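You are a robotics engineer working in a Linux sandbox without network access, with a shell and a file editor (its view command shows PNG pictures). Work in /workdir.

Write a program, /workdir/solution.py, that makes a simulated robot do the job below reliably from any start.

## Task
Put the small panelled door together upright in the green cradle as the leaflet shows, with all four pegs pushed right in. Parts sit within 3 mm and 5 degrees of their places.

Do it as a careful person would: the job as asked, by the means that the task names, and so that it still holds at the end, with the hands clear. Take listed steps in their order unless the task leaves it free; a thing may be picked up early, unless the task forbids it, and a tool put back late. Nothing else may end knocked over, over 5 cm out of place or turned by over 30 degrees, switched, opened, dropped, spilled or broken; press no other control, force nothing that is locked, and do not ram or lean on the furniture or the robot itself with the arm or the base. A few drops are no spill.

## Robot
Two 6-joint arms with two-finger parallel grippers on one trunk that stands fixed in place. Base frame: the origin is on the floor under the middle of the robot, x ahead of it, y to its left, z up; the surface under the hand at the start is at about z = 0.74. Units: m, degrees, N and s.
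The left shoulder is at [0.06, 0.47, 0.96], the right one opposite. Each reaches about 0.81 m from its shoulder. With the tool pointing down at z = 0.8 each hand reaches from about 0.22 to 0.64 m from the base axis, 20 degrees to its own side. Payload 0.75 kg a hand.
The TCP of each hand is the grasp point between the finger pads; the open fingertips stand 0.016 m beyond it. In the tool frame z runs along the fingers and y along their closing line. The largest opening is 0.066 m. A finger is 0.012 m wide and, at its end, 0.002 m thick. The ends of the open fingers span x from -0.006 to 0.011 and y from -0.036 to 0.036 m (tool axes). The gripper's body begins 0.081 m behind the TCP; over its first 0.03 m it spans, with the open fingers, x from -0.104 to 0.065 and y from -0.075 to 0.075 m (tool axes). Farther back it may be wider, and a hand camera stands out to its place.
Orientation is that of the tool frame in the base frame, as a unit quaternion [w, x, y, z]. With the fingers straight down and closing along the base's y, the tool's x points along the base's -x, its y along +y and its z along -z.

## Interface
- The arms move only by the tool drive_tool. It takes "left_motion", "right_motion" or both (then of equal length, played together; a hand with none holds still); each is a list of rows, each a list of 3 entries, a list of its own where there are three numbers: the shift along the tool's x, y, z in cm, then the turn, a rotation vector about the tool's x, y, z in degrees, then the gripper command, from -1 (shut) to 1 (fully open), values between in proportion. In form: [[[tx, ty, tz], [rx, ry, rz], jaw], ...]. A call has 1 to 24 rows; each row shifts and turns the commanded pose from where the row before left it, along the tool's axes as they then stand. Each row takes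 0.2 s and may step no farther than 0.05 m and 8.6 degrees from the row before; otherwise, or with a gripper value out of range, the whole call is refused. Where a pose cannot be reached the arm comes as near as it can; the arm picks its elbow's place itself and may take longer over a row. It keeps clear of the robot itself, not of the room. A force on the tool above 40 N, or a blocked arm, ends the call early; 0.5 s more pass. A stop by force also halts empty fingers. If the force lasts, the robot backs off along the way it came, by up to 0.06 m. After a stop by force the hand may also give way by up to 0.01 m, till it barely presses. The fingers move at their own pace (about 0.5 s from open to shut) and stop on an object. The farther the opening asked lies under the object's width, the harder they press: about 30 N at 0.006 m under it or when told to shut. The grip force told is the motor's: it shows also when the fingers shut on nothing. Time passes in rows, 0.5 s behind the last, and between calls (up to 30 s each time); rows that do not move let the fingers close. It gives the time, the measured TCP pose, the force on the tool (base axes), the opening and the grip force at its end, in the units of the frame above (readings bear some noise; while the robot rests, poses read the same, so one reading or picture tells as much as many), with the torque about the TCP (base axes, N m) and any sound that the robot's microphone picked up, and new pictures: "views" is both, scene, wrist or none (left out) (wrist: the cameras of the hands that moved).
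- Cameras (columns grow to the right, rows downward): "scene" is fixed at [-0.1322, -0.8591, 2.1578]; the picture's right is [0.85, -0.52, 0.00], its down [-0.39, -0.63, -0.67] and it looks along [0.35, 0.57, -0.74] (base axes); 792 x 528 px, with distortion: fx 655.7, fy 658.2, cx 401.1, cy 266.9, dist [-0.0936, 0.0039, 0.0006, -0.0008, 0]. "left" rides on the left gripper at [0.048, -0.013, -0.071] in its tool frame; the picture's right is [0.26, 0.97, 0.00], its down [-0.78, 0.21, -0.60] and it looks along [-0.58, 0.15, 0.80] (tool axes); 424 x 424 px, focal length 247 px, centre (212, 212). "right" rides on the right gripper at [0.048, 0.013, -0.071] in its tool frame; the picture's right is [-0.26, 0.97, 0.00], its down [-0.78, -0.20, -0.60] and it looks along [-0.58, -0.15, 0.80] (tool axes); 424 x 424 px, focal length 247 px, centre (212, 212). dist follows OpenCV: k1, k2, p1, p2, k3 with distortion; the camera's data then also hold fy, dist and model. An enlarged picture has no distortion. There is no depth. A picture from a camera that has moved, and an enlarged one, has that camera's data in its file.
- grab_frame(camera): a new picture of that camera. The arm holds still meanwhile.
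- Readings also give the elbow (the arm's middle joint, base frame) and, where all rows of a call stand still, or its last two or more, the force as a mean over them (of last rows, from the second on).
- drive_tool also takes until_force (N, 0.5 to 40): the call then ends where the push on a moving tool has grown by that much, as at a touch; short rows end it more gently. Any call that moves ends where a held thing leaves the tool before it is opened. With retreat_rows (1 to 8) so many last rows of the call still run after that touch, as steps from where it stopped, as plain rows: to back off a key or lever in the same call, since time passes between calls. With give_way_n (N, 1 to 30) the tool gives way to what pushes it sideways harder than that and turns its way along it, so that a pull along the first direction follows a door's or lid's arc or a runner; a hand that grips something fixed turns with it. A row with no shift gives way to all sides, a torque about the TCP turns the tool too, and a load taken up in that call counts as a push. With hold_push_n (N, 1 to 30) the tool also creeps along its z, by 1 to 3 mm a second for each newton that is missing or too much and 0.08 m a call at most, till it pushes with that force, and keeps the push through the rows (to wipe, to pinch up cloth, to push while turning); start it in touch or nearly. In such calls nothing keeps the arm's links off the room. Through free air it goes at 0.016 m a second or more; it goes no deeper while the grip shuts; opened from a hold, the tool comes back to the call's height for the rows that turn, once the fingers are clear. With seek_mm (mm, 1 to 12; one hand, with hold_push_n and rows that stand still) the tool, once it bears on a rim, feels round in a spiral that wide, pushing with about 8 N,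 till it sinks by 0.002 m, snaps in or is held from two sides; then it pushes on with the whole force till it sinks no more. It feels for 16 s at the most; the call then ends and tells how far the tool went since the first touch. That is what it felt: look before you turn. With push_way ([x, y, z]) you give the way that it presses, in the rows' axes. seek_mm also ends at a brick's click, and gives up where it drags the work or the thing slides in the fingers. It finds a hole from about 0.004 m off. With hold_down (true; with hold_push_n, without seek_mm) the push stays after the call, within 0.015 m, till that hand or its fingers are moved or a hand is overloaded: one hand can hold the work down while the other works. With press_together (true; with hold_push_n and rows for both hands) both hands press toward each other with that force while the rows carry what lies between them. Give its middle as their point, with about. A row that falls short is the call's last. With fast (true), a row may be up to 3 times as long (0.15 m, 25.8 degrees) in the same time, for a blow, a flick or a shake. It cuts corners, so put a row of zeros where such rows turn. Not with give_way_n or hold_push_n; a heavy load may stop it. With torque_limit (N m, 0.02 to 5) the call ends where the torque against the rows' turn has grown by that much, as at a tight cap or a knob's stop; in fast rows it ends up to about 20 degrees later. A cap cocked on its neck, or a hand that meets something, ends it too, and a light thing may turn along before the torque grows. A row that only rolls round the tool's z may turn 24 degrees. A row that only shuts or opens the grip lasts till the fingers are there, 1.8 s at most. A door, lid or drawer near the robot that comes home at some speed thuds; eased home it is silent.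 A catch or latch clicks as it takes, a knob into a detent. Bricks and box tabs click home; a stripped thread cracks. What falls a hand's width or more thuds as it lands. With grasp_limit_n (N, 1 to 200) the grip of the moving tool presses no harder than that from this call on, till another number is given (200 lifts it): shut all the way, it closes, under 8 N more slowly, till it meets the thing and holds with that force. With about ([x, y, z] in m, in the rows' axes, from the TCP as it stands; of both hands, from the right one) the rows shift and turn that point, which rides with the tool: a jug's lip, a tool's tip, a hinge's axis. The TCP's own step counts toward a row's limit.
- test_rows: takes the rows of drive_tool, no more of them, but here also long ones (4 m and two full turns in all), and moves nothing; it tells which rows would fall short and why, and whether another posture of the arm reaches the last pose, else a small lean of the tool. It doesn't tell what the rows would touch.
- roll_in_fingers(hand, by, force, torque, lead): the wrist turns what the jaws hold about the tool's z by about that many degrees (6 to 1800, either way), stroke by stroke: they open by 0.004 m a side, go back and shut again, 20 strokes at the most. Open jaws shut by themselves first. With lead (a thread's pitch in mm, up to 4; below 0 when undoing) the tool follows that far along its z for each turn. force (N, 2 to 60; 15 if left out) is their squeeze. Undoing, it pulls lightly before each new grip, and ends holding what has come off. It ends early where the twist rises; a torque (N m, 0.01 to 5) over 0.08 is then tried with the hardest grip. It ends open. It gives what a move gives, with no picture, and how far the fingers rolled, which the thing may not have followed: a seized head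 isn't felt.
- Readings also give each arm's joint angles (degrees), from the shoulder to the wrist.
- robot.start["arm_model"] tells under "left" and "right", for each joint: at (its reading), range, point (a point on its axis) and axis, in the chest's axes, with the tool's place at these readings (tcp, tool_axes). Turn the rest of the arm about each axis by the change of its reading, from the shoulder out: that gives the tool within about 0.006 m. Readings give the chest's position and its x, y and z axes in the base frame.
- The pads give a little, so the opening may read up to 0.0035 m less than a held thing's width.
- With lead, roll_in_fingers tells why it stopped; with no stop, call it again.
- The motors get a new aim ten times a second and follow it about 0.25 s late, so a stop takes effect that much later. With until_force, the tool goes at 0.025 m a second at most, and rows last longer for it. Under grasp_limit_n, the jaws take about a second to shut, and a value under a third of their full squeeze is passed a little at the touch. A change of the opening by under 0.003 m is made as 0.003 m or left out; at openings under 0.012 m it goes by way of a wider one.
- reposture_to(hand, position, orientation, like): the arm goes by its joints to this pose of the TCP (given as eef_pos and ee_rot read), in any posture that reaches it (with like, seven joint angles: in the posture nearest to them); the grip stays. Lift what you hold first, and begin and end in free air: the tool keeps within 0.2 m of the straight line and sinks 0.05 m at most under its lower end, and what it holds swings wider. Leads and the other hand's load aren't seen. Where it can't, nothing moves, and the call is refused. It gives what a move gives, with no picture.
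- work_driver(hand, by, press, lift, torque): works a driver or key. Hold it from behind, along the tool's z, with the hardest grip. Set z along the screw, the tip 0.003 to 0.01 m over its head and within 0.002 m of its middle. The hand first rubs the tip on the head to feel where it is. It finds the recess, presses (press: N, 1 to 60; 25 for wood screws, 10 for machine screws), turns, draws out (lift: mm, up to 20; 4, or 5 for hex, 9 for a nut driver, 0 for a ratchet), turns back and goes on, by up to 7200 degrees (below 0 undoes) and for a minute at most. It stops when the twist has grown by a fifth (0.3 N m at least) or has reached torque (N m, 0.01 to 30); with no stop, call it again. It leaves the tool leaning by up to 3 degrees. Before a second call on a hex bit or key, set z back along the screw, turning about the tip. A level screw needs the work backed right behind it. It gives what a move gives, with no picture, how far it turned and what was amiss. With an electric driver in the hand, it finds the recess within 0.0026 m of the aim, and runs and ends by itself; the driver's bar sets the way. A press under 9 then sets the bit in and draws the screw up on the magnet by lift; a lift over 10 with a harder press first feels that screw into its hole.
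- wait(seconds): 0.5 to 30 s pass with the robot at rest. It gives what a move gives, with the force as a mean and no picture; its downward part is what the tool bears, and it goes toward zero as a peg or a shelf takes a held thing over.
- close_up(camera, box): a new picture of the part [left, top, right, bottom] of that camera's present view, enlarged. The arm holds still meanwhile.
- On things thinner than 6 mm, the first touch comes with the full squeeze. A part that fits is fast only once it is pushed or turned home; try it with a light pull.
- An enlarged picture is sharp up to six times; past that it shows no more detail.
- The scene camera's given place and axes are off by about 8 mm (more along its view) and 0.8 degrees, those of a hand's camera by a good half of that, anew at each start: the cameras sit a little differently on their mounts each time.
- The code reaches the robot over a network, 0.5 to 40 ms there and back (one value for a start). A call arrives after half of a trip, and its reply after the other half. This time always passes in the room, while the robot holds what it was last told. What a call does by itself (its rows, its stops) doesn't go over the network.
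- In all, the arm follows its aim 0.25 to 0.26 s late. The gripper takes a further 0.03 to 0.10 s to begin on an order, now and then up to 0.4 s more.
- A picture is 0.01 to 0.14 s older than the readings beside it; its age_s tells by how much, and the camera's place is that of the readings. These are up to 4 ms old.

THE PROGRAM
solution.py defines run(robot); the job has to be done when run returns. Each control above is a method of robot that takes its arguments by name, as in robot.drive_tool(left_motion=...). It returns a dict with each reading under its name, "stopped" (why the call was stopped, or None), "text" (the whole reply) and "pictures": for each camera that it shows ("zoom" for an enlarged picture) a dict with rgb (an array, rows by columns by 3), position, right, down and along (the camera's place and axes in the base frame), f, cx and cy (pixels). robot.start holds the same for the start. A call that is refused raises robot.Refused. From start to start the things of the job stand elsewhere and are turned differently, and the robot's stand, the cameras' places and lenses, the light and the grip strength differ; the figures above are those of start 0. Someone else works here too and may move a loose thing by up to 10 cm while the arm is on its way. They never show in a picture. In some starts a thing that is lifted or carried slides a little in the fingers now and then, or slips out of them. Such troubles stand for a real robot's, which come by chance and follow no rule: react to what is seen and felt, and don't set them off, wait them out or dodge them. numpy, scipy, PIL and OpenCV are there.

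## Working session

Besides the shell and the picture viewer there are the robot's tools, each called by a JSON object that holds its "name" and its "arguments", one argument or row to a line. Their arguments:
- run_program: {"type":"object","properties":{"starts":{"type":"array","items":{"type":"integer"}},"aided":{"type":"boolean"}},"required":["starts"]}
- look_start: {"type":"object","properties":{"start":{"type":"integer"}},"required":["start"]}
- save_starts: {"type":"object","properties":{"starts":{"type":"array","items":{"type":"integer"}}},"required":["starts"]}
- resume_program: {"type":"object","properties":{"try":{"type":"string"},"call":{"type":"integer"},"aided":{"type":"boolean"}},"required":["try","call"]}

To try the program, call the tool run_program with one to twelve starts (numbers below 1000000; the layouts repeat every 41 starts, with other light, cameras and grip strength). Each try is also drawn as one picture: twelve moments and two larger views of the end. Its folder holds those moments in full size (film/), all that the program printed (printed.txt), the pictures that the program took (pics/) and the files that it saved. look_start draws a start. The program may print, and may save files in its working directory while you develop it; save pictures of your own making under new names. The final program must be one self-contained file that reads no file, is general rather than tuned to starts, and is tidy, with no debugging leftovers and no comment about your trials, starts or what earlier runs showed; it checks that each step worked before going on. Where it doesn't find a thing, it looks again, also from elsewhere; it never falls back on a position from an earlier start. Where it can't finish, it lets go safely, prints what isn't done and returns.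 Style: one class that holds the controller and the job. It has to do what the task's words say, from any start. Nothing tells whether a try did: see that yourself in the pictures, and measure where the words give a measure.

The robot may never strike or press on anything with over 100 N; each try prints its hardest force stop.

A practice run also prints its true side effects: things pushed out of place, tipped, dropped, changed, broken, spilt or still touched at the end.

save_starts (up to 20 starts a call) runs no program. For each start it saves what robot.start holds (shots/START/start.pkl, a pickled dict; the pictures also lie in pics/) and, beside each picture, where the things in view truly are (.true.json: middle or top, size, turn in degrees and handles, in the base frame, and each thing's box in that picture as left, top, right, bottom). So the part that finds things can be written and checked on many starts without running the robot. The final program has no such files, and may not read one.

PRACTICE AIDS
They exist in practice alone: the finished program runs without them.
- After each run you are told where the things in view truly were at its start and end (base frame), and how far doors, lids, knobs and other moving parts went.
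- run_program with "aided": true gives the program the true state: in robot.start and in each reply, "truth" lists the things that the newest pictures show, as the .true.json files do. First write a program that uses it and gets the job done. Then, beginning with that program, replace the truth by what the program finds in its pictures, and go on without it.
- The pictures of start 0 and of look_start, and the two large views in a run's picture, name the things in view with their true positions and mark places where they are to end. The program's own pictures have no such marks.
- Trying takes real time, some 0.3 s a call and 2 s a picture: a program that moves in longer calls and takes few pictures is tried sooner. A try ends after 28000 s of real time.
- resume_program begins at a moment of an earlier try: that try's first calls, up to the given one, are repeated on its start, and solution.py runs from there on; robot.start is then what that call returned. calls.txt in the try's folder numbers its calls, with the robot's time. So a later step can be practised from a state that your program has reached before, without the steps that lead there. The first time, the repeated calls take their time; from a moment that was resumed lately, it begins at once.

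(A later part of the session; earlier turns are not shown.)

```bash
cd /workdir/dev; cat src/e_see.py
```

```text
    # ------------------------------------------------------------ seeing

    def loosen(self, parts, doubt, about):
        """Adds doubt to the poses of parts, as one twist of the frame about that they all share."""
        carry = np.zeros((len(self.spread), 6))
        for part in parts:
            carry[part.slots] = adjoint(inv(part.pose) @ about)
        self.spread += carry @ np.diag(doubt ** 2) @ carry.T

    def allow_for_play(self):
        """After a touch, the cradle and all in it may have shifted, but the joints draw each part to its rest."""
        cradle, *door = [part for part in self.parts if part.fitted]
        carry = np.eye(len(self.spread))
        for part in door:
            if part.rest is not None:
                part.pose = part.pose @ motion(DRAW * twist_of(inv(part.pose) @ cradle.pose @ part.rest))
                carry[part.slots, part.slots] *= 1 - DRAW
                carry[part.slots, cradle.slots] = DRAW * adjoint(inv(part.pose) @ cradle.pose)
        self.spread = carry @ self.spread @ carry.T
        self.loosen([cradle, *door], six((0.6, 0.3, 0), (0, 0, 0.12)), cradle.pose)
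        self.loosen(door, six(0, (0, 0.3, 0)), cradle.pose @ shift(z=45))
        for part in door:
            self.loosen([part], PLAY[part.kind], part.pose)
        self.touched = False

    def suspect(self, part):
        """Allows for a part's having slid in the fingers or having been pushed."""
        if part.arm:
            self.loosen([part], six((5, 1, 5), (1.5, 6, 1.5)), self.tool(part.arm) @ shift(*FINGERTIP))
        elif part.kind == 'cradle':
            self.loosen([item for item in self.parts if item.fitted], six((8, 2, 0), (0, 0, 1)), part.pose)
        elif part.fitted:
            self.loosen([part], UPSET[part.kind], part.pose)
        else:
            self.loosen([part], six(3, 2), part.pose @ shift(*part.shape.middle))

    def place_part(self, part, pose, doubt=None):
        """Sets a part's pose; with a doubt about its middle, all that was known of it before is forgotten."""
        part.pose = pose
        if part.arm:
            part.arm.grip = inv(self.tool(part.arm)) @ pose
        if doubt is not None:
            self.spread[part.slots, :] = self.spread[:, part.slots] = 0
            self.loosen([part], doubt + 1e-4, pose @ shift(*part.shape.middle))

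    def relabel(self, part, twin):
        """Describes a part by another frame of its own."""
        carry = adjoint(inv(twin))
        self.spread[part.slots, :] = carry @ self.spread[part.slots, :]
        self.spread[:, part.slots] = self.spread[:, part.slots] @ carry.T
        self.place_part(part, part.pose @ twin)

    def poses(self):
        return np.array([part.pose for part in self.parts])

    def marks(self, view, camera, poses, wanted=None, step=6):
        """The edge points that a camera should see on the parts, each in its part's own frame."""
        present = [part.number for part in self.parts if not part.lost or part.number in (wanted or ())]
        columns = []
        for k in wanted or present:
            points, directions, edge = outline(view, self.parts[k].shape, inv(camera) @ poses[k], step)
            columns.append((points, directions, np.full(len(edge), k), edge + 1000 * k, apply(poses[k], points)))
        points, directions, owner, edge, places = (np.concatenate(column) for column in zip(*columns))
        solids = np.concatenate([apply(poses[k], self.parts[k].shape.blocks) for k in present])
        seen = ~hidden(camera[:3, 3], places, solids)
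        seen[seen] = ~hidden(camera[:3, 3], places[seen], apply(self.base, view.screens), 1.0)
        _, edge, counts = np.unique(edge[seen], return_inverse=True, return_counts=True)
        doubt = np.array([part.shape.doubt for part in self.parts])[owner[seen]]
        return Bag(points=points[seen], directions=directions[seen], places=places[seen], owner=owner[seen],
                   peers=counts[edge], doubt=doubt)

    def prominence(self, eye, poses, marks):
        """How surely each mark should show: an edge between two faces of one part may not."""
        weights = np.ones(len(marks.owner))
        for k in np.unique(marks.owner):
            own, origin = marks.owner == k, apply(inv(poses[k]), eye)
            rays = marks.points[own] - origin
            aside = 0.7 * unit(np.cross(rays, marks.directions[own]))
            on_part = [hidden(origin, origin + 3 * (rays + side), self.parts[k].shape.blocks) for side in (aside, -aside)]
            weights[own] = np.where(on_part[0] & on_part[1], 0.3, 1)
        return weights

    def measure(self, view, camera, first, poses, marks, radius):
        """How far each mark lies from an edge of the picture, and how that changes with every pose."""
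        to_view = inv(camera) @ poses[marks.owner]
        points = np.einsum('nij,nj->ni', to_view[:, :3, :3], marks.points) + to_view[:, :3, 3]
        normals = image_normals(points, np.einsum('nij,nj->ni', to_view[:, :3, :3], marks.directions))
        scale = view.f / points[:, 2]
        radii = np.clip(radius * scale, 1.5 + radius / 2, 14)
        offsets, found = find_edges(view, project(view, points), normals, radii)
        push = np.column_stack([normals, -(normals * points[:, :2]).sum(1) / points[:, 2]]) * scale[:, None]
        own = np.einsum('ni,nij->nj', push, to_view[:, :3, :3])
        slopes = np.zeros((len(points), len(poses) + 1, 6))
        slopes[np.arange(len(points)), marks.owner] = np.column_stack([own, np.cross(marks.points, own)])
        to_first = inv(first) @ camera
        push = push @ to_first[:3, :3].T
        slopes[:, -1] = -np.column_stack([push, np.cross(apply(to_first, points), push)])
        shared = 0.15 ** 2 + (marks.doubt * scale) ** 2
        return (slopes.reshape(len(points), -1), offsets, found / (0.35 ** 2 + marks.peers * shared),
                np.sqrt((0.25 * radii) ** 2 + 3 * shared), marks.owner)

    def first_guess(self, views, turns, camera, doubt):
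        """Twists for all parts and the camera that bring the doubtful ones near what the pictures show."""
        poses, change = self.poses(), np.zeros((len(self.parts) + 1, 6))
        if np.sqrt(np.trace(doubt[3:, 3:])) * views[0].f > 3:
            marks = self.marks(views[0], camera @ turns[0], poses)
            if len(marks.owner) > 20:
                directions = np.einsum('nij,nj->ni', poses[marks.owner, :3, :3], marks.directions)
                change[-1] = hunt(views[0], marks.places, directions,
                                  lambda twists: inv(camera @ motion(twists) @ turns[0]), doubt, self.random, 5000)
        for part in self.parts:
            spread = self.spread[part.slots, part.slots]
            if not part.lost and np.diag(spread) @ np.repeat([1, norm(part.shape.hull).max() ** 2 / 3], 3) > 6:
                choices = [(self.marks(view, eye, poses, [part.number], 3), view, eye)
                           for view, eye in zip(views, camera @ motion(change[-1]) @ turns)]
                marks, view, eye = max(choices, key=lambda choice: min(len(choice[0].owner), 120))
                if len(marks.owner) > 20:
                    change[part.number] = hunt(view, marks.points, marks.directions,
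                                               lambda twists: inv(eye) @ part.pose @ motion(twists), spread, self.random)
        return change

    def fit(self, views, camera, doubt):
        """Fits the camera and all parts to pictures taken from one place. Nothing is stored yet.

        The first picture's camera is expected at camera, with the covariance doubt.
        """
        before = np.concatenate([self.poses(), [camera]])
        spread = np.pad(self.spread, (0, 6))
        spread[-6:, -6:] = doubt
        turns = np.array([inv(views[0].reported) @ view.reported for view in views])
        prior, change = np.linalg.inv(spread), self.first_guess(views, turns, camera, doubt)
        for stage, radius in enumerate((3, 2, 1.3, 0.9, 0.6, 0.4)):
            poses = before @ motion(change)
            if stage in (0, 2):
                marks = [self.marks(view, eye, poses[:-1]) for view, eye in zip(views, poses[-1] @ turns)]
            columns = [self.measure(view, eye, poses[-1], poses[:-1], some, radius)
                       for view, eye, some in zip(views, poses[-1] @ turns, marks) if len(some.owner)]
            if not columns:
                return Bag(quality=0, counts=np.zeros(len(self.parts)))
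            slopes, offsets, weights, widths, owner = (np.concatenate(column) for column in zip(*columns))
            step = np.zeros(change.size)
            for _ in range(4):
                trust = weights / (1 + ((offsets - slopes @ step) / widths) ** 2) ** 2
                knowledge = slopes.T @ (slopes * trust[:, None]) + prior
                step = np.linalg.solve(knowledge, slopes.T @ (trust * offsets) - prior @ change.ravel())
            change += step.reshape(-1, 6)
        expected = np.concatenate([self.prominence(poses[-1, :3, 3], poses, some) for some in marks])
        shown = expected * (weights > 0) * (abs(offsets - slopes @ step) < 1.4 * widths)
        counts, shown, expected = (np.bincount(owner, each, len(self.parts)) for each in (None, shown, expected))
        return Bag(poses=before @ motion(change), spread=np.linalg.inv(knowledge), counts=counts,
                   quality=shown.sum() / (expected.sum() + 6), support=shown / (expected + 1e-9))

    def fit_boldly(self, views, result, doubt, parts):
        """Improves a fit by letting those of some parts move far that the pictures don't bear out.

        A part that rests in its rack or in the door is moved only for a clear gain.
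        """
        needed = {part.number: result.support[part.number] + (0.3 if part.rest is not None else 0.12) for part in parts}
        weak = [part for part in parts if result.counts[part.number] >= 10 and needed[part.number] < 0.85]
        while weak:
            known = self.spread.copy()
            for part in weak:
                self.suspect(part)
            attempt, self.spread = self.fit(views, result.poses[-1], doubt), known
            better = [part for part in weak if attempt.quality > result.quality
                      and attempt.support[part.number] > max(0.55, needed[part.number])]
            if len(better) == len(weak):
                return attempt
            weak = better
        return result

    def adopt(self, views, result):
        self.spread = result.spread[:-6, :-6].copy()
        for part, pose, support, count in zip(self.parts, result.poses, result.support, result.counts):
            self.place_part(part, pose)
            part.support = support if count >= 10 else None
        self.place_views(views, result.poses[-1])

    @staticmethod
    def place_views(views, camera):
        for view in views:
            view.camera = camera @ inv(views[0].reported) @ view.reported

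    def screens(self, name):
        """The blocks of the arms that may hide things from a camera, in the base frame."""
        blocks = [self.body(arm, loaded=False)[:4 if arm.name == name else None] for arm in self.arms]
        return apply(inv(self.base), np.concatenate(blocks))

    def picture(self, name, window=None):
        if window is None:
            view = view_of(self.robot.grab_frame(camera=name)['pictures'][name])
        else:
            view = view_of(self.robot.close_up(camera=name, box=window)['pictures']['zoom'])
        view.screens = self.screens(name)
        return view

    def look(self, arm, spots=(), field=70, focus=()):
        """Takes a picture and close-ups, field mm across, of spots; tells whether they could be made out."""
        if self.touched:
            self.allow_for_play()
        camera = self.tool(arm) @ self.lens(arm)
        views = arm.views = [self.picture(arm.name)]
        for spot in apply(inv(camera), np.reshape(spots, (-1, 3))):
            half = int(np.clip(field / 2 * WRIST_FOCUS / spot[2], 36, 150))
            u, v = np.clip(project(views[0], spot), half, WRIST_SIZE - half).astype(int).tolist()
            views.append(self.picture(arm.name, [u - half, v - half, u + half, v + half]))
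        return self.make_out(arm, views, focus)

    def make_out(self, arm, views, focus):
        """Updates all that a hand's pictures show. The parts in focus may have moved, the first one far."""
        camera = self.tool(arm) @ self.lens(arm)
        self.place_views(views, camera)
        slopes = np.array([twist_of(inv(camera) @ self.tool(arm, model=model) @ self.lens(arm, model))
                           for model in arm.model + np.diag(MODEL_DOUBT * 1e-4)]).T / (MODEL_DOUBT * 1e-4)
        doubt = slopes @ arm.spread @ slopes.T + np.diag(six(0.5, 0.1) ** 2)
        fresh, wide = len(arm.sightings) <= 5, np.diag(six(6, 1.5) ** 2)
        result = self.fit(views, camera, doubt + fresh * wide)
        if result.quality < 0.8 if fresh else result.quality < 0.55 and result.counts[:2].sum() > 100:
            attempt = self.fit(views, camera, doubt + (1 + fresh) * wide)
            result = attempt if attempt.quality > result.quality + (0.04 if fresh else 0.15) else result
        result = self.fit_boldly(views, result, doubt, [*focus, self.parts[1]])
        if result.quality < 0.55:
            return False
        known = self.spread.copy()
        self.adopt(views, result)
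        may_slide = focus and focus[0].rest is None and (focus[0].arm or focus[0].fitted)
        slide = self.slide_of(focus[0], views) if may_slide else 0
        if abs(slide) > 1.5:
            self.spread = known
            self.place_part(focus[0], focus[0].pose @ shift(*slide * focus[0].shape.axis), six(0.8, 0.5))
            result = self.fit(views, result.poses[-1], doubt)
            self.adopt(views, result)
        if result.counts[:2].sum() > 80:
            spread = result.spread[-6:, -6:] + np.diag(six(0.2, 0.04) ** 2)
            arm.sightings.append((arm.q, result.poses[-1], np.linalg.inv(np.linalg.cholesky(spread))))
            self.calibrate(arm)
        return True

    def sees(self, arm, focus, spots=(), field=70):
        """Looks, and tells whether the pictures bear out the pose of the first part in focus."""
        return self.look(arm, spots, field, focus) and (focus[0].support or 0) > 0.45

    def viewpoint(self, arm, spots, heading, dip, distance=190, roll=None, keep_clear=()):
        """Joint angles from which the hand's camera sees spots, as nearly along a direction as it can, or None."""
        spots, count = np.reshape(spots, (-1, 3)), 2500
        scatter = self.random.normal(size=(3, count)) * self.random.uniform(0.2, 1.6, count)
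        headings, dips = heading + 25 * scatter[0], np.clip(dip + 20 * scatter[1], -10, 89)
        distances, rolls = distance * np.exp(0.4 * abs(scatter[2]) - 0.1), self.random.uniform(-180, 180, count)
        cameras = (shift(*spots.mean(0)) @ turn(Z, headings) @ turn(Y, 90 + dips) @ turn(Z, rolls + 90)
                   @ shift(z=-distances) @ turn(X, -self.random.uniform(12, 30, count)))
        tools = cameras @ inv(self.lens(arm))
        q = self.joints(arm, tools)
        costs = (((headings - heading) * np.cos(np.radians(dip)) / 12) ** 2 + ((dips - dip) / 15) ** 2
                 + (1.73 * distances / distance) ** 2 + norm((q - arm.q) * JOINT_LEVER) / 500
                 + (0 if roll is None else ((rolls - roll) / 15) ** 2))
        reachable = np.flatnonzero(self.headroom(arm, tools) > 2)
        order = reachable[np.argsort(costs[reachable])]
        others = np.concatenate([self.things(), self.body(self.other(arm))])
        fixed, margin = np.concatenate([others, *keep_clear]), 22 if len(arm.sightings) > 2 else 55
        for some in np.array_split(order, len(order) // 40 + 1):
            for k in some[clearance(self.body(arm, q[some]), fixed, margin) >= margin]:
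                eye = cameras[k, :3, 3]
                targets = spots + 28 * unit(eye - spots)
                if not hidden(eye, targets, np.concatenate([others, self.body(arm, q[k])[:4]]), 3).any():
                    return q[k]
        return None

    def face(self, arm, spots, heading, dip, distance=190, roll=None, keep_clear=()):
        """Sends an empty hand to look at spots from its own side; tells whether it got there."""
        self.set_jaw(arm, FULL_OPENING)
        q = self.viewpoint(arm, spots, -heading * arm.side, dip, distance, roll, keep_clear)
        return q is not None and self.move(arm, q)

    # ------------------------------------------------------------ weighing one pose against another

    def unexplained(self, views, part):
        """The views with the edges masked out that belong to anything but one part."""
        others = [item.number for item in self.parts if item is not part and not item.lost]
        results = []
        for view in views:
            mask = np.ones(view.size[::-1], np.float32)
            places = self.marks(view, view.camera, self.poses(), others, 2).places
            u, v = np.clip(np.rint(project(view, apply(inv(view.camera), places))), 0, view.size - 1).astype(int).T
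            mask[v, u] = 0
            results.append(Bag(**{**vars(view), 'maps': {}, 'toll': 0.1, 'mask': cv2.erode(mask, np.ones((5, 5)))}))
        return results

    def evidence(self, part, pose, views, slides=None):
        """How strongly views speak for a pose of a part or, by its crosswise edges, for each of some slides.

        Crosswise edges don't count close to other things, where a part may only pass out of sight.
        """
        poses, things = self.poses(), self.things([part])
        poses[part.number] = pose
        tries = pose @ shift(*np.outer(part.shape.axis, [0] if slides is None else slides))
        total = np.zeros(len(tries))
        for view in views:
            marks = self.marks(view, view.camera, poses, [part.number], 3)
            used = (abs(marks.directions @ part.shape.axis) < 0.5) | (slides is None)
            if slides is not None:
                others = np.concatenate([things, apply(self.base, view.screens)])
                used[used] = ~hidden(view.camera[:3, 3], marks.places[used], others, 3.5)
            if used.any():
                total += used.sum() * match(view, marks.points[used], marks.directions[used], inv(view.camera) @ tries, 1)
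        return total

    def slide_of(self, part, views):
        """How far a part is seen to lie along its length from where it is thought to be."""
        views, coarse, fine = self.unexplained(views, part), np.arange(-28, 29, 4), np.arange(-2, 2, 0.25)
        scores = np.concatenate([self.evidence(part, part.pose @ shift(*slide * part.shape.axis), views, fine)
                                 for slide in coarse])
        slides = (coarse[:, None] + fine).ravel()
        best = slides[scores.argmax()]
        if scores.max() < 1.5 * max(scores[abs(slides) < 1.2].max(), 0) + 6:
            return 0
        here, there = (self.evidence(part, part.pose @ shift(*slide * part.shape.axis), views)[0] for slide in (0, best))
        return best if there > here + 4 else 0

    def turn_round(self, part, views, margin):
        """Turns a part's pose end for end or side for side if views speak for that; tells whether they did."""
        views, middle = self.unexplained(views, part), shift(*part.shape.middle)
        flips = [middle @ flip @ inv(middle) for flip in (np.eye(4), turn(X, 180), turn(Y, 180), turn(Z, 180))]
        scores = np.array([self.evidence(part, part.pose @ flip, views)[0] for flip in flips])
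        if part.kind in ('panel', 'muntin', 'peg') or scores.max() <= scores[0] + margin:
            return False
        self.relabel(part, flips[scores.argmax()])
        return True
```

```bash
cd /workdir/dev; cat src/f_start.py src/g_plan.py
```

```text
    # ------------------------------------------------------------ getting to know the place

    def clear_the_view(self):
        """Lifts both hands and takes them to their own sides."""
        for arm in self.arms:
            tool = self.tool(arm)
            self.glide(arm, shift(min(0, 300 - tool[X, 3]), 0, max(0, 1120 - tool[Z, 3])) @ tool, 25)
            self.get_in_step(arm, self.rest_joints(arm))

    def find_board(self, view):
        """Seeks the green cradle in a picture and checks the whole kit around it; tells whether it is there."""
        hue, saturation, value = cv2.split(cv2.cvtColor(cv2.blur(view.rgb, (3, 3)), cv2.COLOR_RGB2HSV))
        green = (hue > 30) & (hue < 95) & (saturation > 35) & (value > 15)
        _, labels, stats, _ = cv2.connectedComponentsWithStats(green.astype(np.uint8))
        for label in 1 + np.argsort(-stats[1:, cv2.CC_STAT_AREA])[:4]:
            rays = np.column_stack([(np.argwhere(labels == label)[:, ::-1] - view.centre) / view.f,
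                                    np.ones(stats[label, cv2.CC_STAT_AREA])]) @ view.reported[:3, :3].T
            eye = view.reported[:3, 3]
            spots = (eye + rays * (TABLE_HEIGHT + 65 - eye[2]) / rays[:, 2:])[:, :2]
            centre, sides, angle = cv2.minAreaRect(spots.astype(np.float32))
            if not 150 < max(sides) < 450:
                continue
            yaw = (angle + (90 if sides[0] > sides[1] else 0) + 90) % 180 - 90
            self.base = inv(shift(*centre, TABLE_HEIGHT + 19) @ turn(Z, yaw))
            camera = self.base @ view.reported
            carry = adjoint(inv(camera))
            result = self.fit([view], camera, carry @ np.diag(six((12, 20, 15), (0.8, 0.8, 4)) ** 2) @ carry.T)
            if result.quality > 0.6:
                found = view.reported @ inv(result.poses[-1])
                sight = found[:3, 3] - eye
                place = eye + sight * (TABLE_HEIGHT + 19 - eye[2]) / sight[2]
                self.base = inv(shift(*place) @ turn(Z, np.degrees(twist_of(found)[5])))
                return True
        return False

    def locate_kit(self):
        """Finds the board in the scene picture, or else with the hands' cameras."""
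        if self.find_board(self.picture('scene')):
            return True
        for arm, heading, dip in itertools.product(self.arms, (-45, -15, -75), (45, 60)):
            camera = shift(200, -80 * arm.side, 260) @ turn(Z, heading * arm.side) @ turn(Y, 105 + dip) @ turn(Z, 90)
            self.get_in_step(arm, inverse(camera @ inv(arm.mount)))
            found = self.find_board(self.picture(arm.name))
            self.get_in_step(arm, self.rest_joints(arm))
            if found:
                return True
        return False

    def survey(self, arm):
        """Looks at the kit from all round until the arm's own errors are known; gives the views."""
        tour = [((-50, 90, 20), 30, 60, 0, 330), ((-30, 150, 50), 0, 40, -30, 300), ((-20, 220, 40), -15, 60, 70, 280),
                ((-50, 60, 20), 40, 75, -90, 240), ((-40, 20, 40), 80, 55, 170, 240), ((0, 60, 60), 80, 25, 20, 220),
                ((-20, 60, 50), 20, 20, 0, 220)]
        views = []
        for number, ((x, y, z), heading, dip, roll, distance) in enumerate(tour * 2):
            if number >= len(tour) and len(arm.sightings) >= len(tour) - 1:
                break
            if self.face(arm, (x, y * arm.side, z), heading, dip, distance, roll * arm.side) and self.look(arm):
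                views += arm.views
        self.park(arm)
        ensure(len(arm.sightings) >= 5, f"the {arm.name} hand's camera can't make out the kit")
        return views

    def shade(self, part, views):
        """How light the upper half of a standing panel looks against the pictures that show it."""
        values = []
        for heading in (30, 0, 60, -20, 80):
            points = apply(part.pose, grid([0], (-12, 0, 12), (80, 100, 120)).T)
            for view in views:
                pixels = project(view, apply(inv(view.camera), points))
                others = np.concatenate([self.things([part]), apply(self.base, view.screens)])
                shown = ((pixels > 0) & (pixels < view.size - 1)).all(1)
                u, v = np.rint(pixels[shown & ~hidden(view.camera[:3, 3], points, others, 2)]).astype(int).T
                values.extend(view.image[v, u].mean(1) - np.median(view.image))
            if len(values) >= 6:
                return np.median(values)
            arm = self.arms[int(apply(inv(self.base), points[0])[Y] < 0)]
            views = arm.views if self.face(arm, points[4], heading, 30, 280) and self.look(arm) else []
        raise Setback('a panel is not to be seen')

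    # ------------------------------------------------------------ finding a part again

    def examine(self, part, wanted=1, mates=()):
        """Looks closely at a part that no hand holds, from side after side; tells whether it is there."""
        shape, views, shown, missed = part.shape, [], 0, 0
        reach = shape.axis * max(0, shape.size.max() / 2 - 25)
        near = self.arms[int(apply(inv(self.base) @ part.pose, shape.middle)[Y] < 0)]
        for arm, heading in ((near, 55), (self.other(near), 55), (near, 10), (near, 90), (self.other(near), 10)):
            spots = apply(part.pose, shape.middle + np.unique([reach, -reach], axis=0))
            dip = 25 if part.fitted or spots[:, Z].max() > 90 else 50
            if not self.face(arm, spots.mean(0), heading, dip, 150 + 0.3 * shape.size.max()):
                continue
            if self.sees(arm, [part, *mates], spots):
                views += arm.views
                shown += 1
                self.turn_round(part, views, 0 if wanted > 1 else SURE_MARGIN)
            elif part.support is not None:
                missed += 1
            if shown == wanted or missed == 2:
                break
        return shown > 0 and missed < 2

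    def resting_poses(self, part, spot, roll, count):
        """Random poses near a spot in which a part lies on what is there or leans against it."""
        def cells(points):
            return np.moveaxis(np.clip(points[..., :2] / 4 + 200, 0, 399).astype(int), -1, 0)

        heights, shape = np.full((400, 400), -19.0), part.shape
        for block in self.things([part]):
            under = tuple(map(slice, cells(block.min(0) + 3), cells(block.max(0) + 1)))
            heights[under] = np.maximum(heights[under], block[:, Z].max())
        x, y = self.random.normal(spot[:2], 100, (count, 2)).T
        pitch = 75 * self.random.uniform(-1.2, 1, count).clip(0) ** 2
        bank = self.random.normal(0, 20, count) * (self.random.random(count) < 0.15)
        poses = (shift(x, y) @ turn(Z, self.random.uniform(0, 360, count)) @ turn(Y, pitch) @ turn(X, roll + bank)
                 @ lying(shape))
        corners = shape.hull.reshape(-1, 3) - shape.middle
        probes = apply(poses, [shape.middle + corners * (1 - share * shape.axis) for share in (0, 0.5, 1)])
        poses[:, Z, 3] += (heights[tuple(cells(probes))] - probes[..., Z]).max((1, 2))
        return poses

    def climb(self, part, views, typical, batches):
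        """Picks from batches of poses, which show a part much as a typical one does, those that fit views best."""
        shape, to_view = part.shape, inv(views[0].camera) @ typical
        points, directions, _ = outline(views[0], shape, to_view, 2)
        shown = self.random.permutation(np.flatnonzero(~hidden(inv(to_view)[:3, 3], points, shape.blocks)))
        if len(shown) < 10:
            return []

        def scores(poses, blur, count):
            return sum(match(view, points[shown[:count]], directions[shown[:count]], inv(view.camera) @ poses, blur)
                       for view in views)

        coarse, middle = 2 if shape.rods else 4, shift(*shape.middle)
        poses = np.concatenate([batch[np.argsort(-scores(batch, coarse, 36))[:40]] for batch in batches])
        stride = np.append(np.ones(3), 2 / np.sqrt(shape.size @ shape.size - shape.size ** 2))
        for blur, size, keep in ((coarse, coarse, 100), (coarse, 2, 50), (2, 2, 25), (2, 1, 12), (1, 0.6, 4)):
            steps = self.random.normal(size=(len(poses), 10000 // len(poses), 6)) * size * stride
            tries = poses[:, None] @ middle @ motion(steps * np.linspace(0, 1.3, steps.shape[1])[:, None]) @ inv(middle)
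            merit = scores(tries.reshape(-1, 4, 4), blur, 90).reshape(len(poses), -1)
            poses = tries[np.arange(len(poses)), merit.argmax(1)][np.argsort(-merit.max(1))[:keep]]
        return list(poses)

    def likely_poses(self, part, views, spot, anchors):
        """The best few poses for a part that lies near a spot or stands near one of some anchor poses."""
        views, shape, found = self.unexplained(views, part), part.shape, []
        for roll in (0,) if part.kind in ('panel', 'peg') else (0, 90):
            found += self.climb(part, views, shift(*spot) @ turn(X, roll) @ lying(shape),
                                (self.resting_poses(part, spot, roll, 40000) for _ in range(8)))
        for anchor in anchors:
            steps = self.random.normal(size=(3, 10000, 6)) * six((3, 20, 20), (12, 4, 4)) * [[[0.05]], [[0.3]], [[1]]]
            found += self.climb(part, views, anchor, anchor @ motion(steps))
        merit = [self.evidence(part, pose, views)[0] for pose in found]
        best = []
        for k in np.argsort(merit)[::-1]:
            if merit[k] > 0.06 * shape.size.max() * len(views) and all(
                    norm(apply(found[k], shape.middle) - apply(pose, shape.middle)) > 20 for pose in best):
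                best.append(found[k])
        return best[:2]

    def find(self, part, seat):
        """Seeks a part that is not where it was, first near there and then all over the table."""
        part.lost, part.fitted, self.touched = True, False, True
        last = apply(part.pose, part.shape.middle)
        for spot in SEARCH_SPOTS[np.argsort(norm((SEARCH_SPOTS - last)[:, :2] * (1.5, 1)))]:
            views = []
            for arm in self.arms:
                self.park(self.other(arm))
                for heading in (5, 80):
                    if self.face(arm, spot, heading, 60, 270):
                        self.look(arm)
                        views += arm.views
            for pose in self.likely_poses(part, views, spot, [part.rack, seat]) if views else ():
                part.lost = False
                self.place_part(part, pose, six(2, np.degrees(4 / part.shape.size.max())))
                if self.examine(part, 2):
                    return
                part.lost = True
        raise Setback(f'the {part.kind} is nowhere to be seen')

    # ------------------------------------------------------------ choosing a grip

    @staticmethod
    def spins(part):
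        """The turns about its upright after which a part looks the same."""
        return turn(Z, np.arange(0, 360, {'peg': 22.5, 'stile': 360}.get(part.kind, 180)))

    @staticmethod
    def flips(part):
        """The ways up in which a part looks the same."""
        middle = shift(*part.shape.middle)
        return middle @ turn(X, np.array([0, 180] if part.kind in ('panel', 'muntin') else [0])) @ inv(middle)

    def lift_height(self, part):
        """How far a part must rise to be free of its rack or its joints."""
        heights = np.arange(0, 200, 4.0)
        gaps = clearance(apply(shift(z=heights) @ part.pose, part.shape.hull), self.things([part]), 6)
        return heights[np.argmax(gaps >= 6)] + 4

    def rate(self, arm, part, tools, width, strokes, spare):
        """The costs of taking or leaving a part with given tool poses; infinite where that can't be done.

        The part must be able to make the strokes from there, and the fingers to open by spare on each side.
        """
        costs, some, fixed = np.zeros(len(tools)), np.arange(len(tools)), self.things([part])
        room, gaps = np.full(len(tools), np.inf), np.full(len(tools), 8.0)
        stations = [(np.eye(4), shift(z=-back), width + 2 * spare) for back in (0, BACK_OFF / 2, BACK_OFF)]
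        stations += [(stroke, np.eye(4), width) for stroke in strokes]
        for stroke, back, _ in stations:
            room[some] = np.minimum(room[some], self.headroom(arm, stroke @ tools[some] @ back))
            some = some[room[some] > 1]
        q = self.joints(arm, tools[some])
        costs[some] = (4 / (room[some] + 1) + abs(q[:, 3]) / 200 + (q[:, 5] / 200) ** 2
                       + (np.maximum(0, 55 - q[:, 2]) / 18) ** 2)
        for stroke, back, opening in stations:
            blocks = self.body(arm, self.joints(arm, stroke @ tools[some] @ back), opening, False)[:, :-1]
            gaps[some] = np.minimum(gaps[some], clearance(blocks, fixed, 8))
            some = some[gaps[some] > 0.8]
        return np.where((room > 1) & (gaps > 0.8), costs + 3 / (gaps + 0.5), np.inf)

    def rate_grips(self, arm, part, families, poses, strokes, spare, extra=0.0):
        """For every grip of a part: its cost at the best of some poses of the part, and that pose's number."""
        costs = np.concatenate([
            self.rate(arm, part, (poses[:, None] @ family.tools).reshape(-1, 4, 4), family.width, strokes, spare)
            .reshape(len(poses), -1) for family in families], 1) + np.reshape(extra, (-1, 1))
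        return costs.min(0), costs.argmin(0)

    def rate_taking(self, arm, part, families):
        """For every grip: the cost of taking a part with it, and the frame of the part that it then refers to."""
        if part.arm:
            costs = np.concatenate([np.full(len(family.tools), 0 if family is families[-1] and arm.part else np.inf)
                                    for family in families])
            return costs, np.tile(np.eye(4), (len(costs), 1, 1))
        twins = self.spins(part) if part.kind == 'peg' else self.flips(part)[:1 if part.pose[Z, Z] > 0.7 else 2]
        costs, best = self.rate_grips(arm, part, families, part.pose @ twins, [shift(z=self.lift_height(part))],
                                      TAKING_SPARE)
        return costs, twins[best]

    def rate_leaving(self, arm, step, families):
        """For every grip: the cost of fitting a part with it, the part's spin and the height of letting go."""
        part, spins = step.part, self.spins(step.part)
        way = np.array([part.pose, step.seat()]) if step.engaged else step.seat() @ np.array(step.way)
        costs = []
        for lift in step.releases:
            leaving = way[-1] @ shift(z=lift)
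            costs.append(self.rate_grips(arm, part, families, leaving @ spins, way[:-1] @ inv(leaving), LEAVING_SPARE))
        costs, spin = np.swapaxes(costs, 0, 1)
        costs = costs + np.sqrt(step.releases)[:, None] * step.reluctance
        best = costs.argmin(0)
        twins = spins[spin[best, np.arange(len(best))].astype(int)]
        tips = apply(twins @ np.concatenate([family.tools for family in families]), FINGERTIP)
        unsuited = np.concatenate([np.full(len(family.tools), step.width not in (None, family.width))
                                   for family in families]) * (4 if step.engaged else 25)
        costs = costs.min(0) + unsuited + (norm(tips[:, :2]) / 25) ** 2 + abs(tips[:, Z]) / 60
        return costs, twins, np.array(step.releases)[best]

    def plan(self, step, whim):
        """Chooses who takes a part and who fits it, with which grips, and where it changes hands.

        Random costs of up to whim vary the choice. A plan without a twin only moves the part to a better place.
        """
        part, families = step.part, list(GRIPS[step.part.kind])
        if part.arm:
            about = motion(self.random.normal(size=(20, 6)) * six(0.7, 0.5))
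            families.append(Bag(tools=inv(part.arm.grip) @ about, width=part.arm.width, costs=np.ones(len(about))))
        tools = np.concatenate([family.tools for family in families])
        widths = np.concatenate([np.full(len(family.tools), family.width) for family in families])
        own = np.concatenate([family.costs for family in families]) + self.random.uniform(0, whim, len(tools))
        leaving = [self.rate_leaving(arm, step, families) for arm in self.arms]
        taking = [(np.zeros(len(tools)), last) if step.engaged else self.rate_taking(arm, part, families)
                  for arm, (_, last, _) in zip(self.arms, leaving)]
        plans = []
        for arm, (take, first), (leave, last, lift) in zip(self.arms, taking, leaving):
            k = np.argmin(take + own + leave)
            plans.append(Bag(cost=take[k] + own[k] + leave[k], holds=[(arm, first[k] @ tools[k], widths[k])],
                             twin=last[k] @ inv(first[k]), lift=lift[k]))
            k = np.argmin(take + own)
            plans.append(Bag(cost=np.inf if step.engaged else take[k] + own[k] + DETOUR_COST, twin=None,
                             holds=[(arm, first[k] @ tools[k], widths[k])]))
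        for giver, (take, first), (leave, last, lift) in zip(self.arms, taking, leaving[::-1]):
            hope = (take + own).min() + (leave + own).min() + HANDOVER_COST
            if part.kind != 'peg' and not step.engaged and hope < min(plan.cost for plan in plans):
                cost, i, j, meeting = self.plan_meeting(giver, part, tools, widths, take + own, leave + own)
                plans.append(Bag(cost=cost + HANDOVER_COST, meeting=meeting @ inv(first[i]),
                                 twin=last[j] @ inv(first[i]), lift=lift[j],
                                 holds=[(giver, first[i] @ tools[i], widths[i]),
                                        (self.other(giver), first[i] @ tools[j], widths[j])]))
        best = min(plans, key=lambda plan: plan.cost)
        ensure(np.isfinite(best.cost), f'no hand can get a grip on the {part.kind}')
        return best

    def plan_meeting(self, giver, part, tools, widths, take, leave):
        """The cheapest pair of grips that two hands can have on a part at once, and a pose to meet at."""
        taker = self.other(giver)
        givers, takers = (np.argsort(costs)[:min(count, np.isfinite(costs).sum())]
                          for costs, count in ((take, 700), (leave, 24)))

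        def hands(arm, some):
            blocks = np.array([hand_blocks(arm.side, width + 2 * TAKING_SPARE) for width in widths[some]])
            return np.concatenate([np.einsum('nij,nbcj->nbci', poses[:, :3, :3], blocks) + poses[:, None, None, :3, 3]
                                   for poses in (tools[some], tools[some] @ shift(z=-BACK_OFF))], 1)

        giving = hands(giver, givers)
        gaps = np.array([clearance(giving, taking, 40) for taking in hands(taker, takers)]).T
        pairs = np.where(gaps > 12, take[givers, None] + leave[takers] + 60 / (gaps + 1), np.inf)
        keep = np.argsort(pairs.min(1))[:120]
        givers, pairs, count, fixed = givers[keep], pairs[keep], 700, self.things([part])
        places = self.random.normal((-135, apply(self.base, (350, 0, 0))[Y], 220), (40, 60, 55), (count, 3))
        leans = self.random.normal(0, 18, (2, count)) * self.random.choice((1, 1, 3), count)
        meetings = (shift(*places.T) @ turn(X, leans[0]) @ turn(Y, leans[1])
                    @ turn(Z, self.random.uniform(0, 360, count)) @ shift(*-part.shape.middle))
        exposure = np.where(clearance(apply(meetings, part.shape.hull), fixed, 30) < 30, np.inf,
                            ((places[:, X] + 100) / 60) ** 2 + places[:, Z] / 200 + norm(leans.T) / 60)
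        strain = []
        for arm, some in ((giver, givers), (taker, takers)):
            poses = meetings @ tools[some, None]
            room = np.minimum(self.headroom(arm, poses), self.headroom(arm, poses @ shift(z=-60)))
            roll = abs(self.joints(arm, poses)[..., 5])
            strain.append(np.where(room > 3, 12 / np.maximum(room, 1) + roll / 300, np.inf))
        costs = (pairs[..., None] + strain[0][:, None] + strain[1] + exposure).reshape(-1, count)
        for k in np.argsort(costs.min(0))[:min(250, np.isfinite(costs.min(0)).sum())]:
            i, j = np.unravel_index(costs[:, k].argmin(), pairs.shape)
            bodies = [self.body(arm, self.joints(arm, meetings[k] @ tools[n] @ shift(z=np.array([0, -60]))),
                                widths[n] + 2 * TAKING_SPARE, False)
                      for arm, n in ((giver, givers[i]), (taker, takers[j]))]
            if (clearance(np.concatenate(bodies), fixed, 25).min() >= 25
                    and clearance(bodies[0], bodies[1][0], 12).min() >= 12):
                return costs[:, k].min(), givers[i], takers[j], meetings[k]
        return np.inf, 0, 0, np.eye(4)
```

```bash
cd /workdir/dev; cat src/h_hand.py
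```

```text
    # ------------------------------------------------------------ taking, handing over and letting go

    def stand_off(self, arm, tool, width, part):
        """Goes to a place in front of a grip, as far back and with the fingers as wide open as there is room for."""
        narrow, fixed = width + 2 * TAKING_SPARE, self.things([part])
        for back, opening in ((70, FULL_OPENING), (45, FULL_OPENING), (60, narrow), (BACK_OFF, narrow)):
            tools = tool @ shift(z=np.linspace(-back, -BACK_OFF, 3))
            q = self.joints(arm, tools)
            if (self.headroom(arm, tools).min() > 1 and clearance(self.body(arm, q, narrow), fixed, 4).min() >= 4
                    and clearance(self.body(arm, q[:1], opening), self.things(), 10)[0] >= 10):
                break
        self.set_jaw(arm, opening)
        ensure(self.move(arm, q[0]), f'there is no way to the {part.kind}')

    def take(self, arm, part, grip, width):
        """Looks at a part, closes in, shuts the fingers on it and checks that they hold it."""
        self.stand_off(arm, part.pose @ grip, width, part)
        if part.arm:
            self.suspect(part)
        ensure(self.sees(arm, [part], apply(part.pose @ grip, FINGERTIP), 90), f'the {part.kind} is not in its place')
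        opening = width + 2 * (LEAVING_SPARE if part.fitted else TAKING_SPARE)
        self.set_jaw(arm, opening)
        goal, arm.width = part.pose @ grip, width
        for back, pace in ((BACK_OFF * 0.7, 8), (0, 3)):
            self.glide(arm, goal @ shift(z=-back), pace)
            self.settle(arm, goal @ shift(z=-back), six(1.5 if back else 0.8, 0.6), FINGERTIP, 2 if back else 4)
        tips = self.tool(arm) @ shift(*FINGERTIP)
        misfit = twist_of(inv(tips) @ goal @ shift(*FINGERTIP))
        if norm(misfit[:3]) < 4:
            self.set_jaw(arm, 0)
        if not width - 3.5 < arm.opening < width + 1.5:
            self.back_off(arm, opening)
            self.suspect(part)
            raise Setback(f'the fingers missed the {part.kind}')
        if part.arm:
            part.arm.part = None
        self.touched |= part.fitted
        part.arm, arm.part, part.fitted, part.rest = arm, part, False, None
        seated = shift(*FINGERTIP) @ motion(misfit * [1, 0, 1, 0, 1, 0]) @ shift(*-FINGERTIP)
        self.place_part(part, self.tool(arm) @ seated @ inv(grip), six(0.01, 0.01))
        self.loosen([part], six((0.8, 0.4, 0.8), (0.8, 0.8, 0.6)), tips)

    def back_off(self, arm, opening):
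        self.set_jaw(arm, opening)
        self.glide(arm, self.tool(arm) @ shift(z=-BACK_OFF), 3)

    def let_go(self, arm):
        if arm.part:
            arm.part.arm, arm.part = None, None
        self.back_off(arm, arm.width + 2 * LEAVING_SPARE)

    def fetch(self, step, plan):
        """Brings a part into the hand that is to fit it."""
        part, arm = step.part, plan.holds[0][0]
        if not part.arm:
            heights = self.lift_height(part) + np.array([16, 8, 0])
            self.take(arm, part, *plan.holds[0][1:])
            if not step.engaged:
                goals = shift(z=heights) @ self.tool(arm)
                self.glide(arm, goals[np.argmax(np.append(self.headroom(arm, goals[:-1]) > 1, True))], 3, touching=True)
        if len(plan.holds) > 1:
            ensure(self.move(arm, self.joints(arm, plan.meeting @ inv(arm.grip))), 'the hands cannot meet')
            self.take(plan.holds[1][0], part, *plan.holds[1][1:])
            self.back_off(arm, arm.width + 2 * TAKING_SPARE)
            self.park(arm)
        if plan.twin is not None:
            self.relabel(part, inv(plan.twin))

    def put_down(self, arm):
        """Lays the held part on a free place of the board, near its middle."""
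        part, count = arm.part, 8000
        step = {'peg': 15, 'panel': 180}.get(part.kind, 90)
        x, y = self.random.normal((-110, apply(self.base, (350, 0, 0))[Y]), (30, 110), (count, 2)).T
        pitch, bank = self.random.normal(0, 30, (2, count)) * (self.random.random((2, count)) < 0.3)
        poses = (shift(x, y) @ turn(Z, self.random.uniform(0, 360, count)) @ turn(Y, pitch)
                 @ turn(X, bank + step * self.random.integers(0, 24, count)) @ lying(part.shape))
        poses[:, Z, 3] -= apply(poses, part.shape.hull)[..., Z].min((1, 2))
        hulls, fixed = apply(poses, part.shape.hull), self.things([part])
        free = (clearance(hulls, fixed[fixed[..., Z].max(1) > 1], 18) >= 18) & (hulls[..., X].min((1, 2)) > -215)
        lifts = 1 + self.random.exponential(8, count)
        tools = shift(z=lifts) @ poses @ inv(arm.grip)
        costs = np.full(count, np.inf)
        costs[free] = self.rate(arm, part, tools[free], arm.width, [shift(z=30)], LEAVING_SPARE)
        fall = lifts + apply(poses, part.shape.middle)[:, Z]
        k = np.argmin(costs + fall / 2 + norm(np.column_stack([x - x.mean(), y - y.mean()])) / 40)
        ensure(np.isfinite(costs[k]) and self.move(arm, self.joints(arm, shift(z=30) @ tools[k])),
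               f'there is no room to put the {part.kind} down')
        self.glide(arm, tools[k], 3)
        self.let_go(arm)
        self.place_part(part, poses[k], six(3, 3))

    # ------------------------------------------------------------ fitting

    def watch(self, arm, spots, heading, dip, poses):
        """Sends the free hand to where it sees spots and stays clear of the held part going through poses."""
        tools = np.array(poses) @ inv(arm.grip)
        swept = self.body(arm, self.joints(arm, np.concatenate([tools, tools[-1:] @ shift(z=-BACK_OFF)])))
        ensure(self.face(self.other(arm), spots[:1] * 2 + spots, heading, dip, keep_clear=list(swept)),
               'the free hand cannot get a view of the joint')
        self.spots = spots

    def inspect(self, arm, field=70):
        """Lets the cameras measure the held part against those that it is to meet; tells whether they see it."""
        seen = self.sees(self.other(arm), [arm.part, *self.mates], self.spots, field)
        if seen and arm.part.kind in ('panel', 'top rail'):
            self.look(arm, self.spots[:1], field)
        return seen

    def steer(self, arm, pose, tolerance, lead=ORIGIN, pace=3.0, rounds=3, touching=False):
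        """Leads the held part to a pose, with most care for its point lead."""
        goal, point = pose @ inv(arm.grip), apply(arm.grip, lead)
        if abs(self.error(self.tool(arm), goal, point) / tolerance).max() > 5:
            self.glide(arm, goal, pace, point, touching)
        self.settle(arm, goal, tolerance, point, rounds, touching)

    def sweep(self, arm, lead, reach, way):
        """Rubs the held part to and fro with the wrist, which has the least friction, while the arm presses on."""
        slopes = self.slopes(arm, apply(arm.grip, lead))
        weights = 1 / six(np.where(way, 3, 0.3), np.where(way, 0.2, 0.8))
        phase = np.linspace(0, 2 * np.pi, 21)[1:, None]
        beats = self.random.permutation([1, 2, 3])[[0, 1, 2, 2, 2, 2]]
        wanted = reach * np.sin(phase * beats) * self.random.choice((-1, 1), 6)
        turns = np.linalg.lstsq(np.vstack([slopes[:, 3:] * weights[:, None], np.eye(3)]),
                                np.vstack([(wanted * weights).T, np.zeros((3, len(phase)))]), rcond=None)[0].T
        turns += np.tanh(turns / 0.05) * arm.slack[3:, 2]
        self.send(arm, arm.aim + np.pad(turns, ((0, 0), (3, 0))))

    def enter(self, arm, rim, reach=0, lead=ORIGIN, way=(0, 0, -1), tries=3, guided=False, care=0.5):
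        """Presses the held part lightly where it would stand on a rim, and feels about until it sinks in.

        The pose at the rim is given by a function. A guided part is already in its joint and needs no aiming.
        """
        way = np.array(way, float)
        tolerance = six(np.where(way, 1.2, care), 0.4)

        def depth():
            return (apply(arm.part.pose, lead) - apply(rim(), lead)) @ way

        for attempt in range(tries):
            if attempt:
                self.steer(arm, shift(*-2.5 * way) @ rim(), 2 * tolerance, lead, rounds=1)
                self.inspect(arm)
            if depth() >= 1.5:
                return
            if attempt or not guided:
                self.steer(arm, shift(*-2 * way) @ rim(), tolerance, lead, rounds=1 if guided else 3)
                self.note('hover', arm, rim(), lead)
            goal, point = shift(*3.5 * way) @ rim() @ inv(arm.grip), apply(arm.grip, lead)
            if depth() < -6 or guided and not attempt:
                self.glide(arm, goal, 2, point, True)
            else:
                self.nudge(arm, goal, tolerance, point, True)
            self.note('press', arm, rim(), lead)
            if 0.3 < depth() < 1.5:
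                self.nudge(arm, shift(*way) @ goal, tolerance, point, True)
                self.note('press', arm, rim(), lead)
            for growth in (0.7, 1, 1.5):
                if depth() < 1.5 and np.any(reach):
                    self.sweep(arm, lead, reach * growth, way)
                    self.note('sweep', arm, rim(), lead)
            if depth() >= 1.5:
                return
        raise Setback(f'the {arm.part.kind} does not go into its joint')

    def approach(self, arm, step, spots, heading, dip):
        """Brings the held part close to its joint in two stages, measuring it at each."""
        part, grip = arm.part, arm.grip
        way = [part.pose, step.seat()] if step.engaged else step.seat() @ np.array(step.way)
        self.watch(arm, spots, heading, dip, way)
        if not step.engaged:
            self.suspect(part)
            ensure(self.inspect(arm, 110), f'the {part.kind} is not to be seen in the hand')
            ensure(not self.turn_round(part, self.other(arm).views, SURE_MARGIN), f'the {part.kind} is the wrong way round')
            slid = twist_of(shift(*-FINGERTIP) @ arm.grip @ inv(grip) @ shift(*FINGERTIP))
            ensure(abs(slid / six(4, 4)).max() < 1, f'the {part.kind} slid in the fingers')
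            self.steer(arm, step.seat() @ step.way[1], six(1.5, 0.5))
        ensure(self.inspect(arm), f'the {part.kind} is not to be seen in the hand')

    def lower(self, arm, step, lift, slack=1.8, pushes=(0, 2, 4)):
        """Takes the held part the rest of the way, to within slack of lift; if it sticks, pushes on and rubs it."""
        step.engaged, way = True, -np.rint(step.seat()[:3, Z])
        for number, push in enumerate(pushes):
            self.steer(arm, step.seat() @ shift(z=lift - push), six(np.where(way, 0.8, 3), 1), ORIGIN, 1.5, 2, push > 0)
            if number:
                self.sweep(arm, ORIGIN, six(np.where(way, 0, 1.2), 0), way)
            self.note('lowered', arm, step.seat() @ shift(z=lift), ORIGIN)
            self.touched = True
            self.inspect(arm)
            if self.offset(step)[Z] < lift + slack:
                return
        raise Setback(f'the {arm.part.kind} sticks in its joint')

    def aim_to_drop(self, arm, pose, tolerance, lead=ORIGIN, touching=False):
        """Holds the part right over its joint, so that it falls in when it is let go."""
        for _ in range(4):
            self.steer(arm, pose(), tolerance, lead, 1.5, 4, touching)
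            self.touched = True
            self.inspect(arm)
            self.note('aimed', arm, pose(), lead)
            if abs(self.error(arm.part.pose, pose(), lead) / tolerance).max() < 1.2:
                return

    def withdraw(self, arm, step):
        """Takes the held part back out along the way that it came."""
        height = (inv(step.seat()) @ arm.part.pose)[Z, 3]
        for way in step.way[::-1]:
            if way[Z, 3] > height - 2:
                self.steer(arm, step.seat() @ way, six(2, 1), rounds=1)
        self.touched = True

    def note(self, *a):
        pass
```

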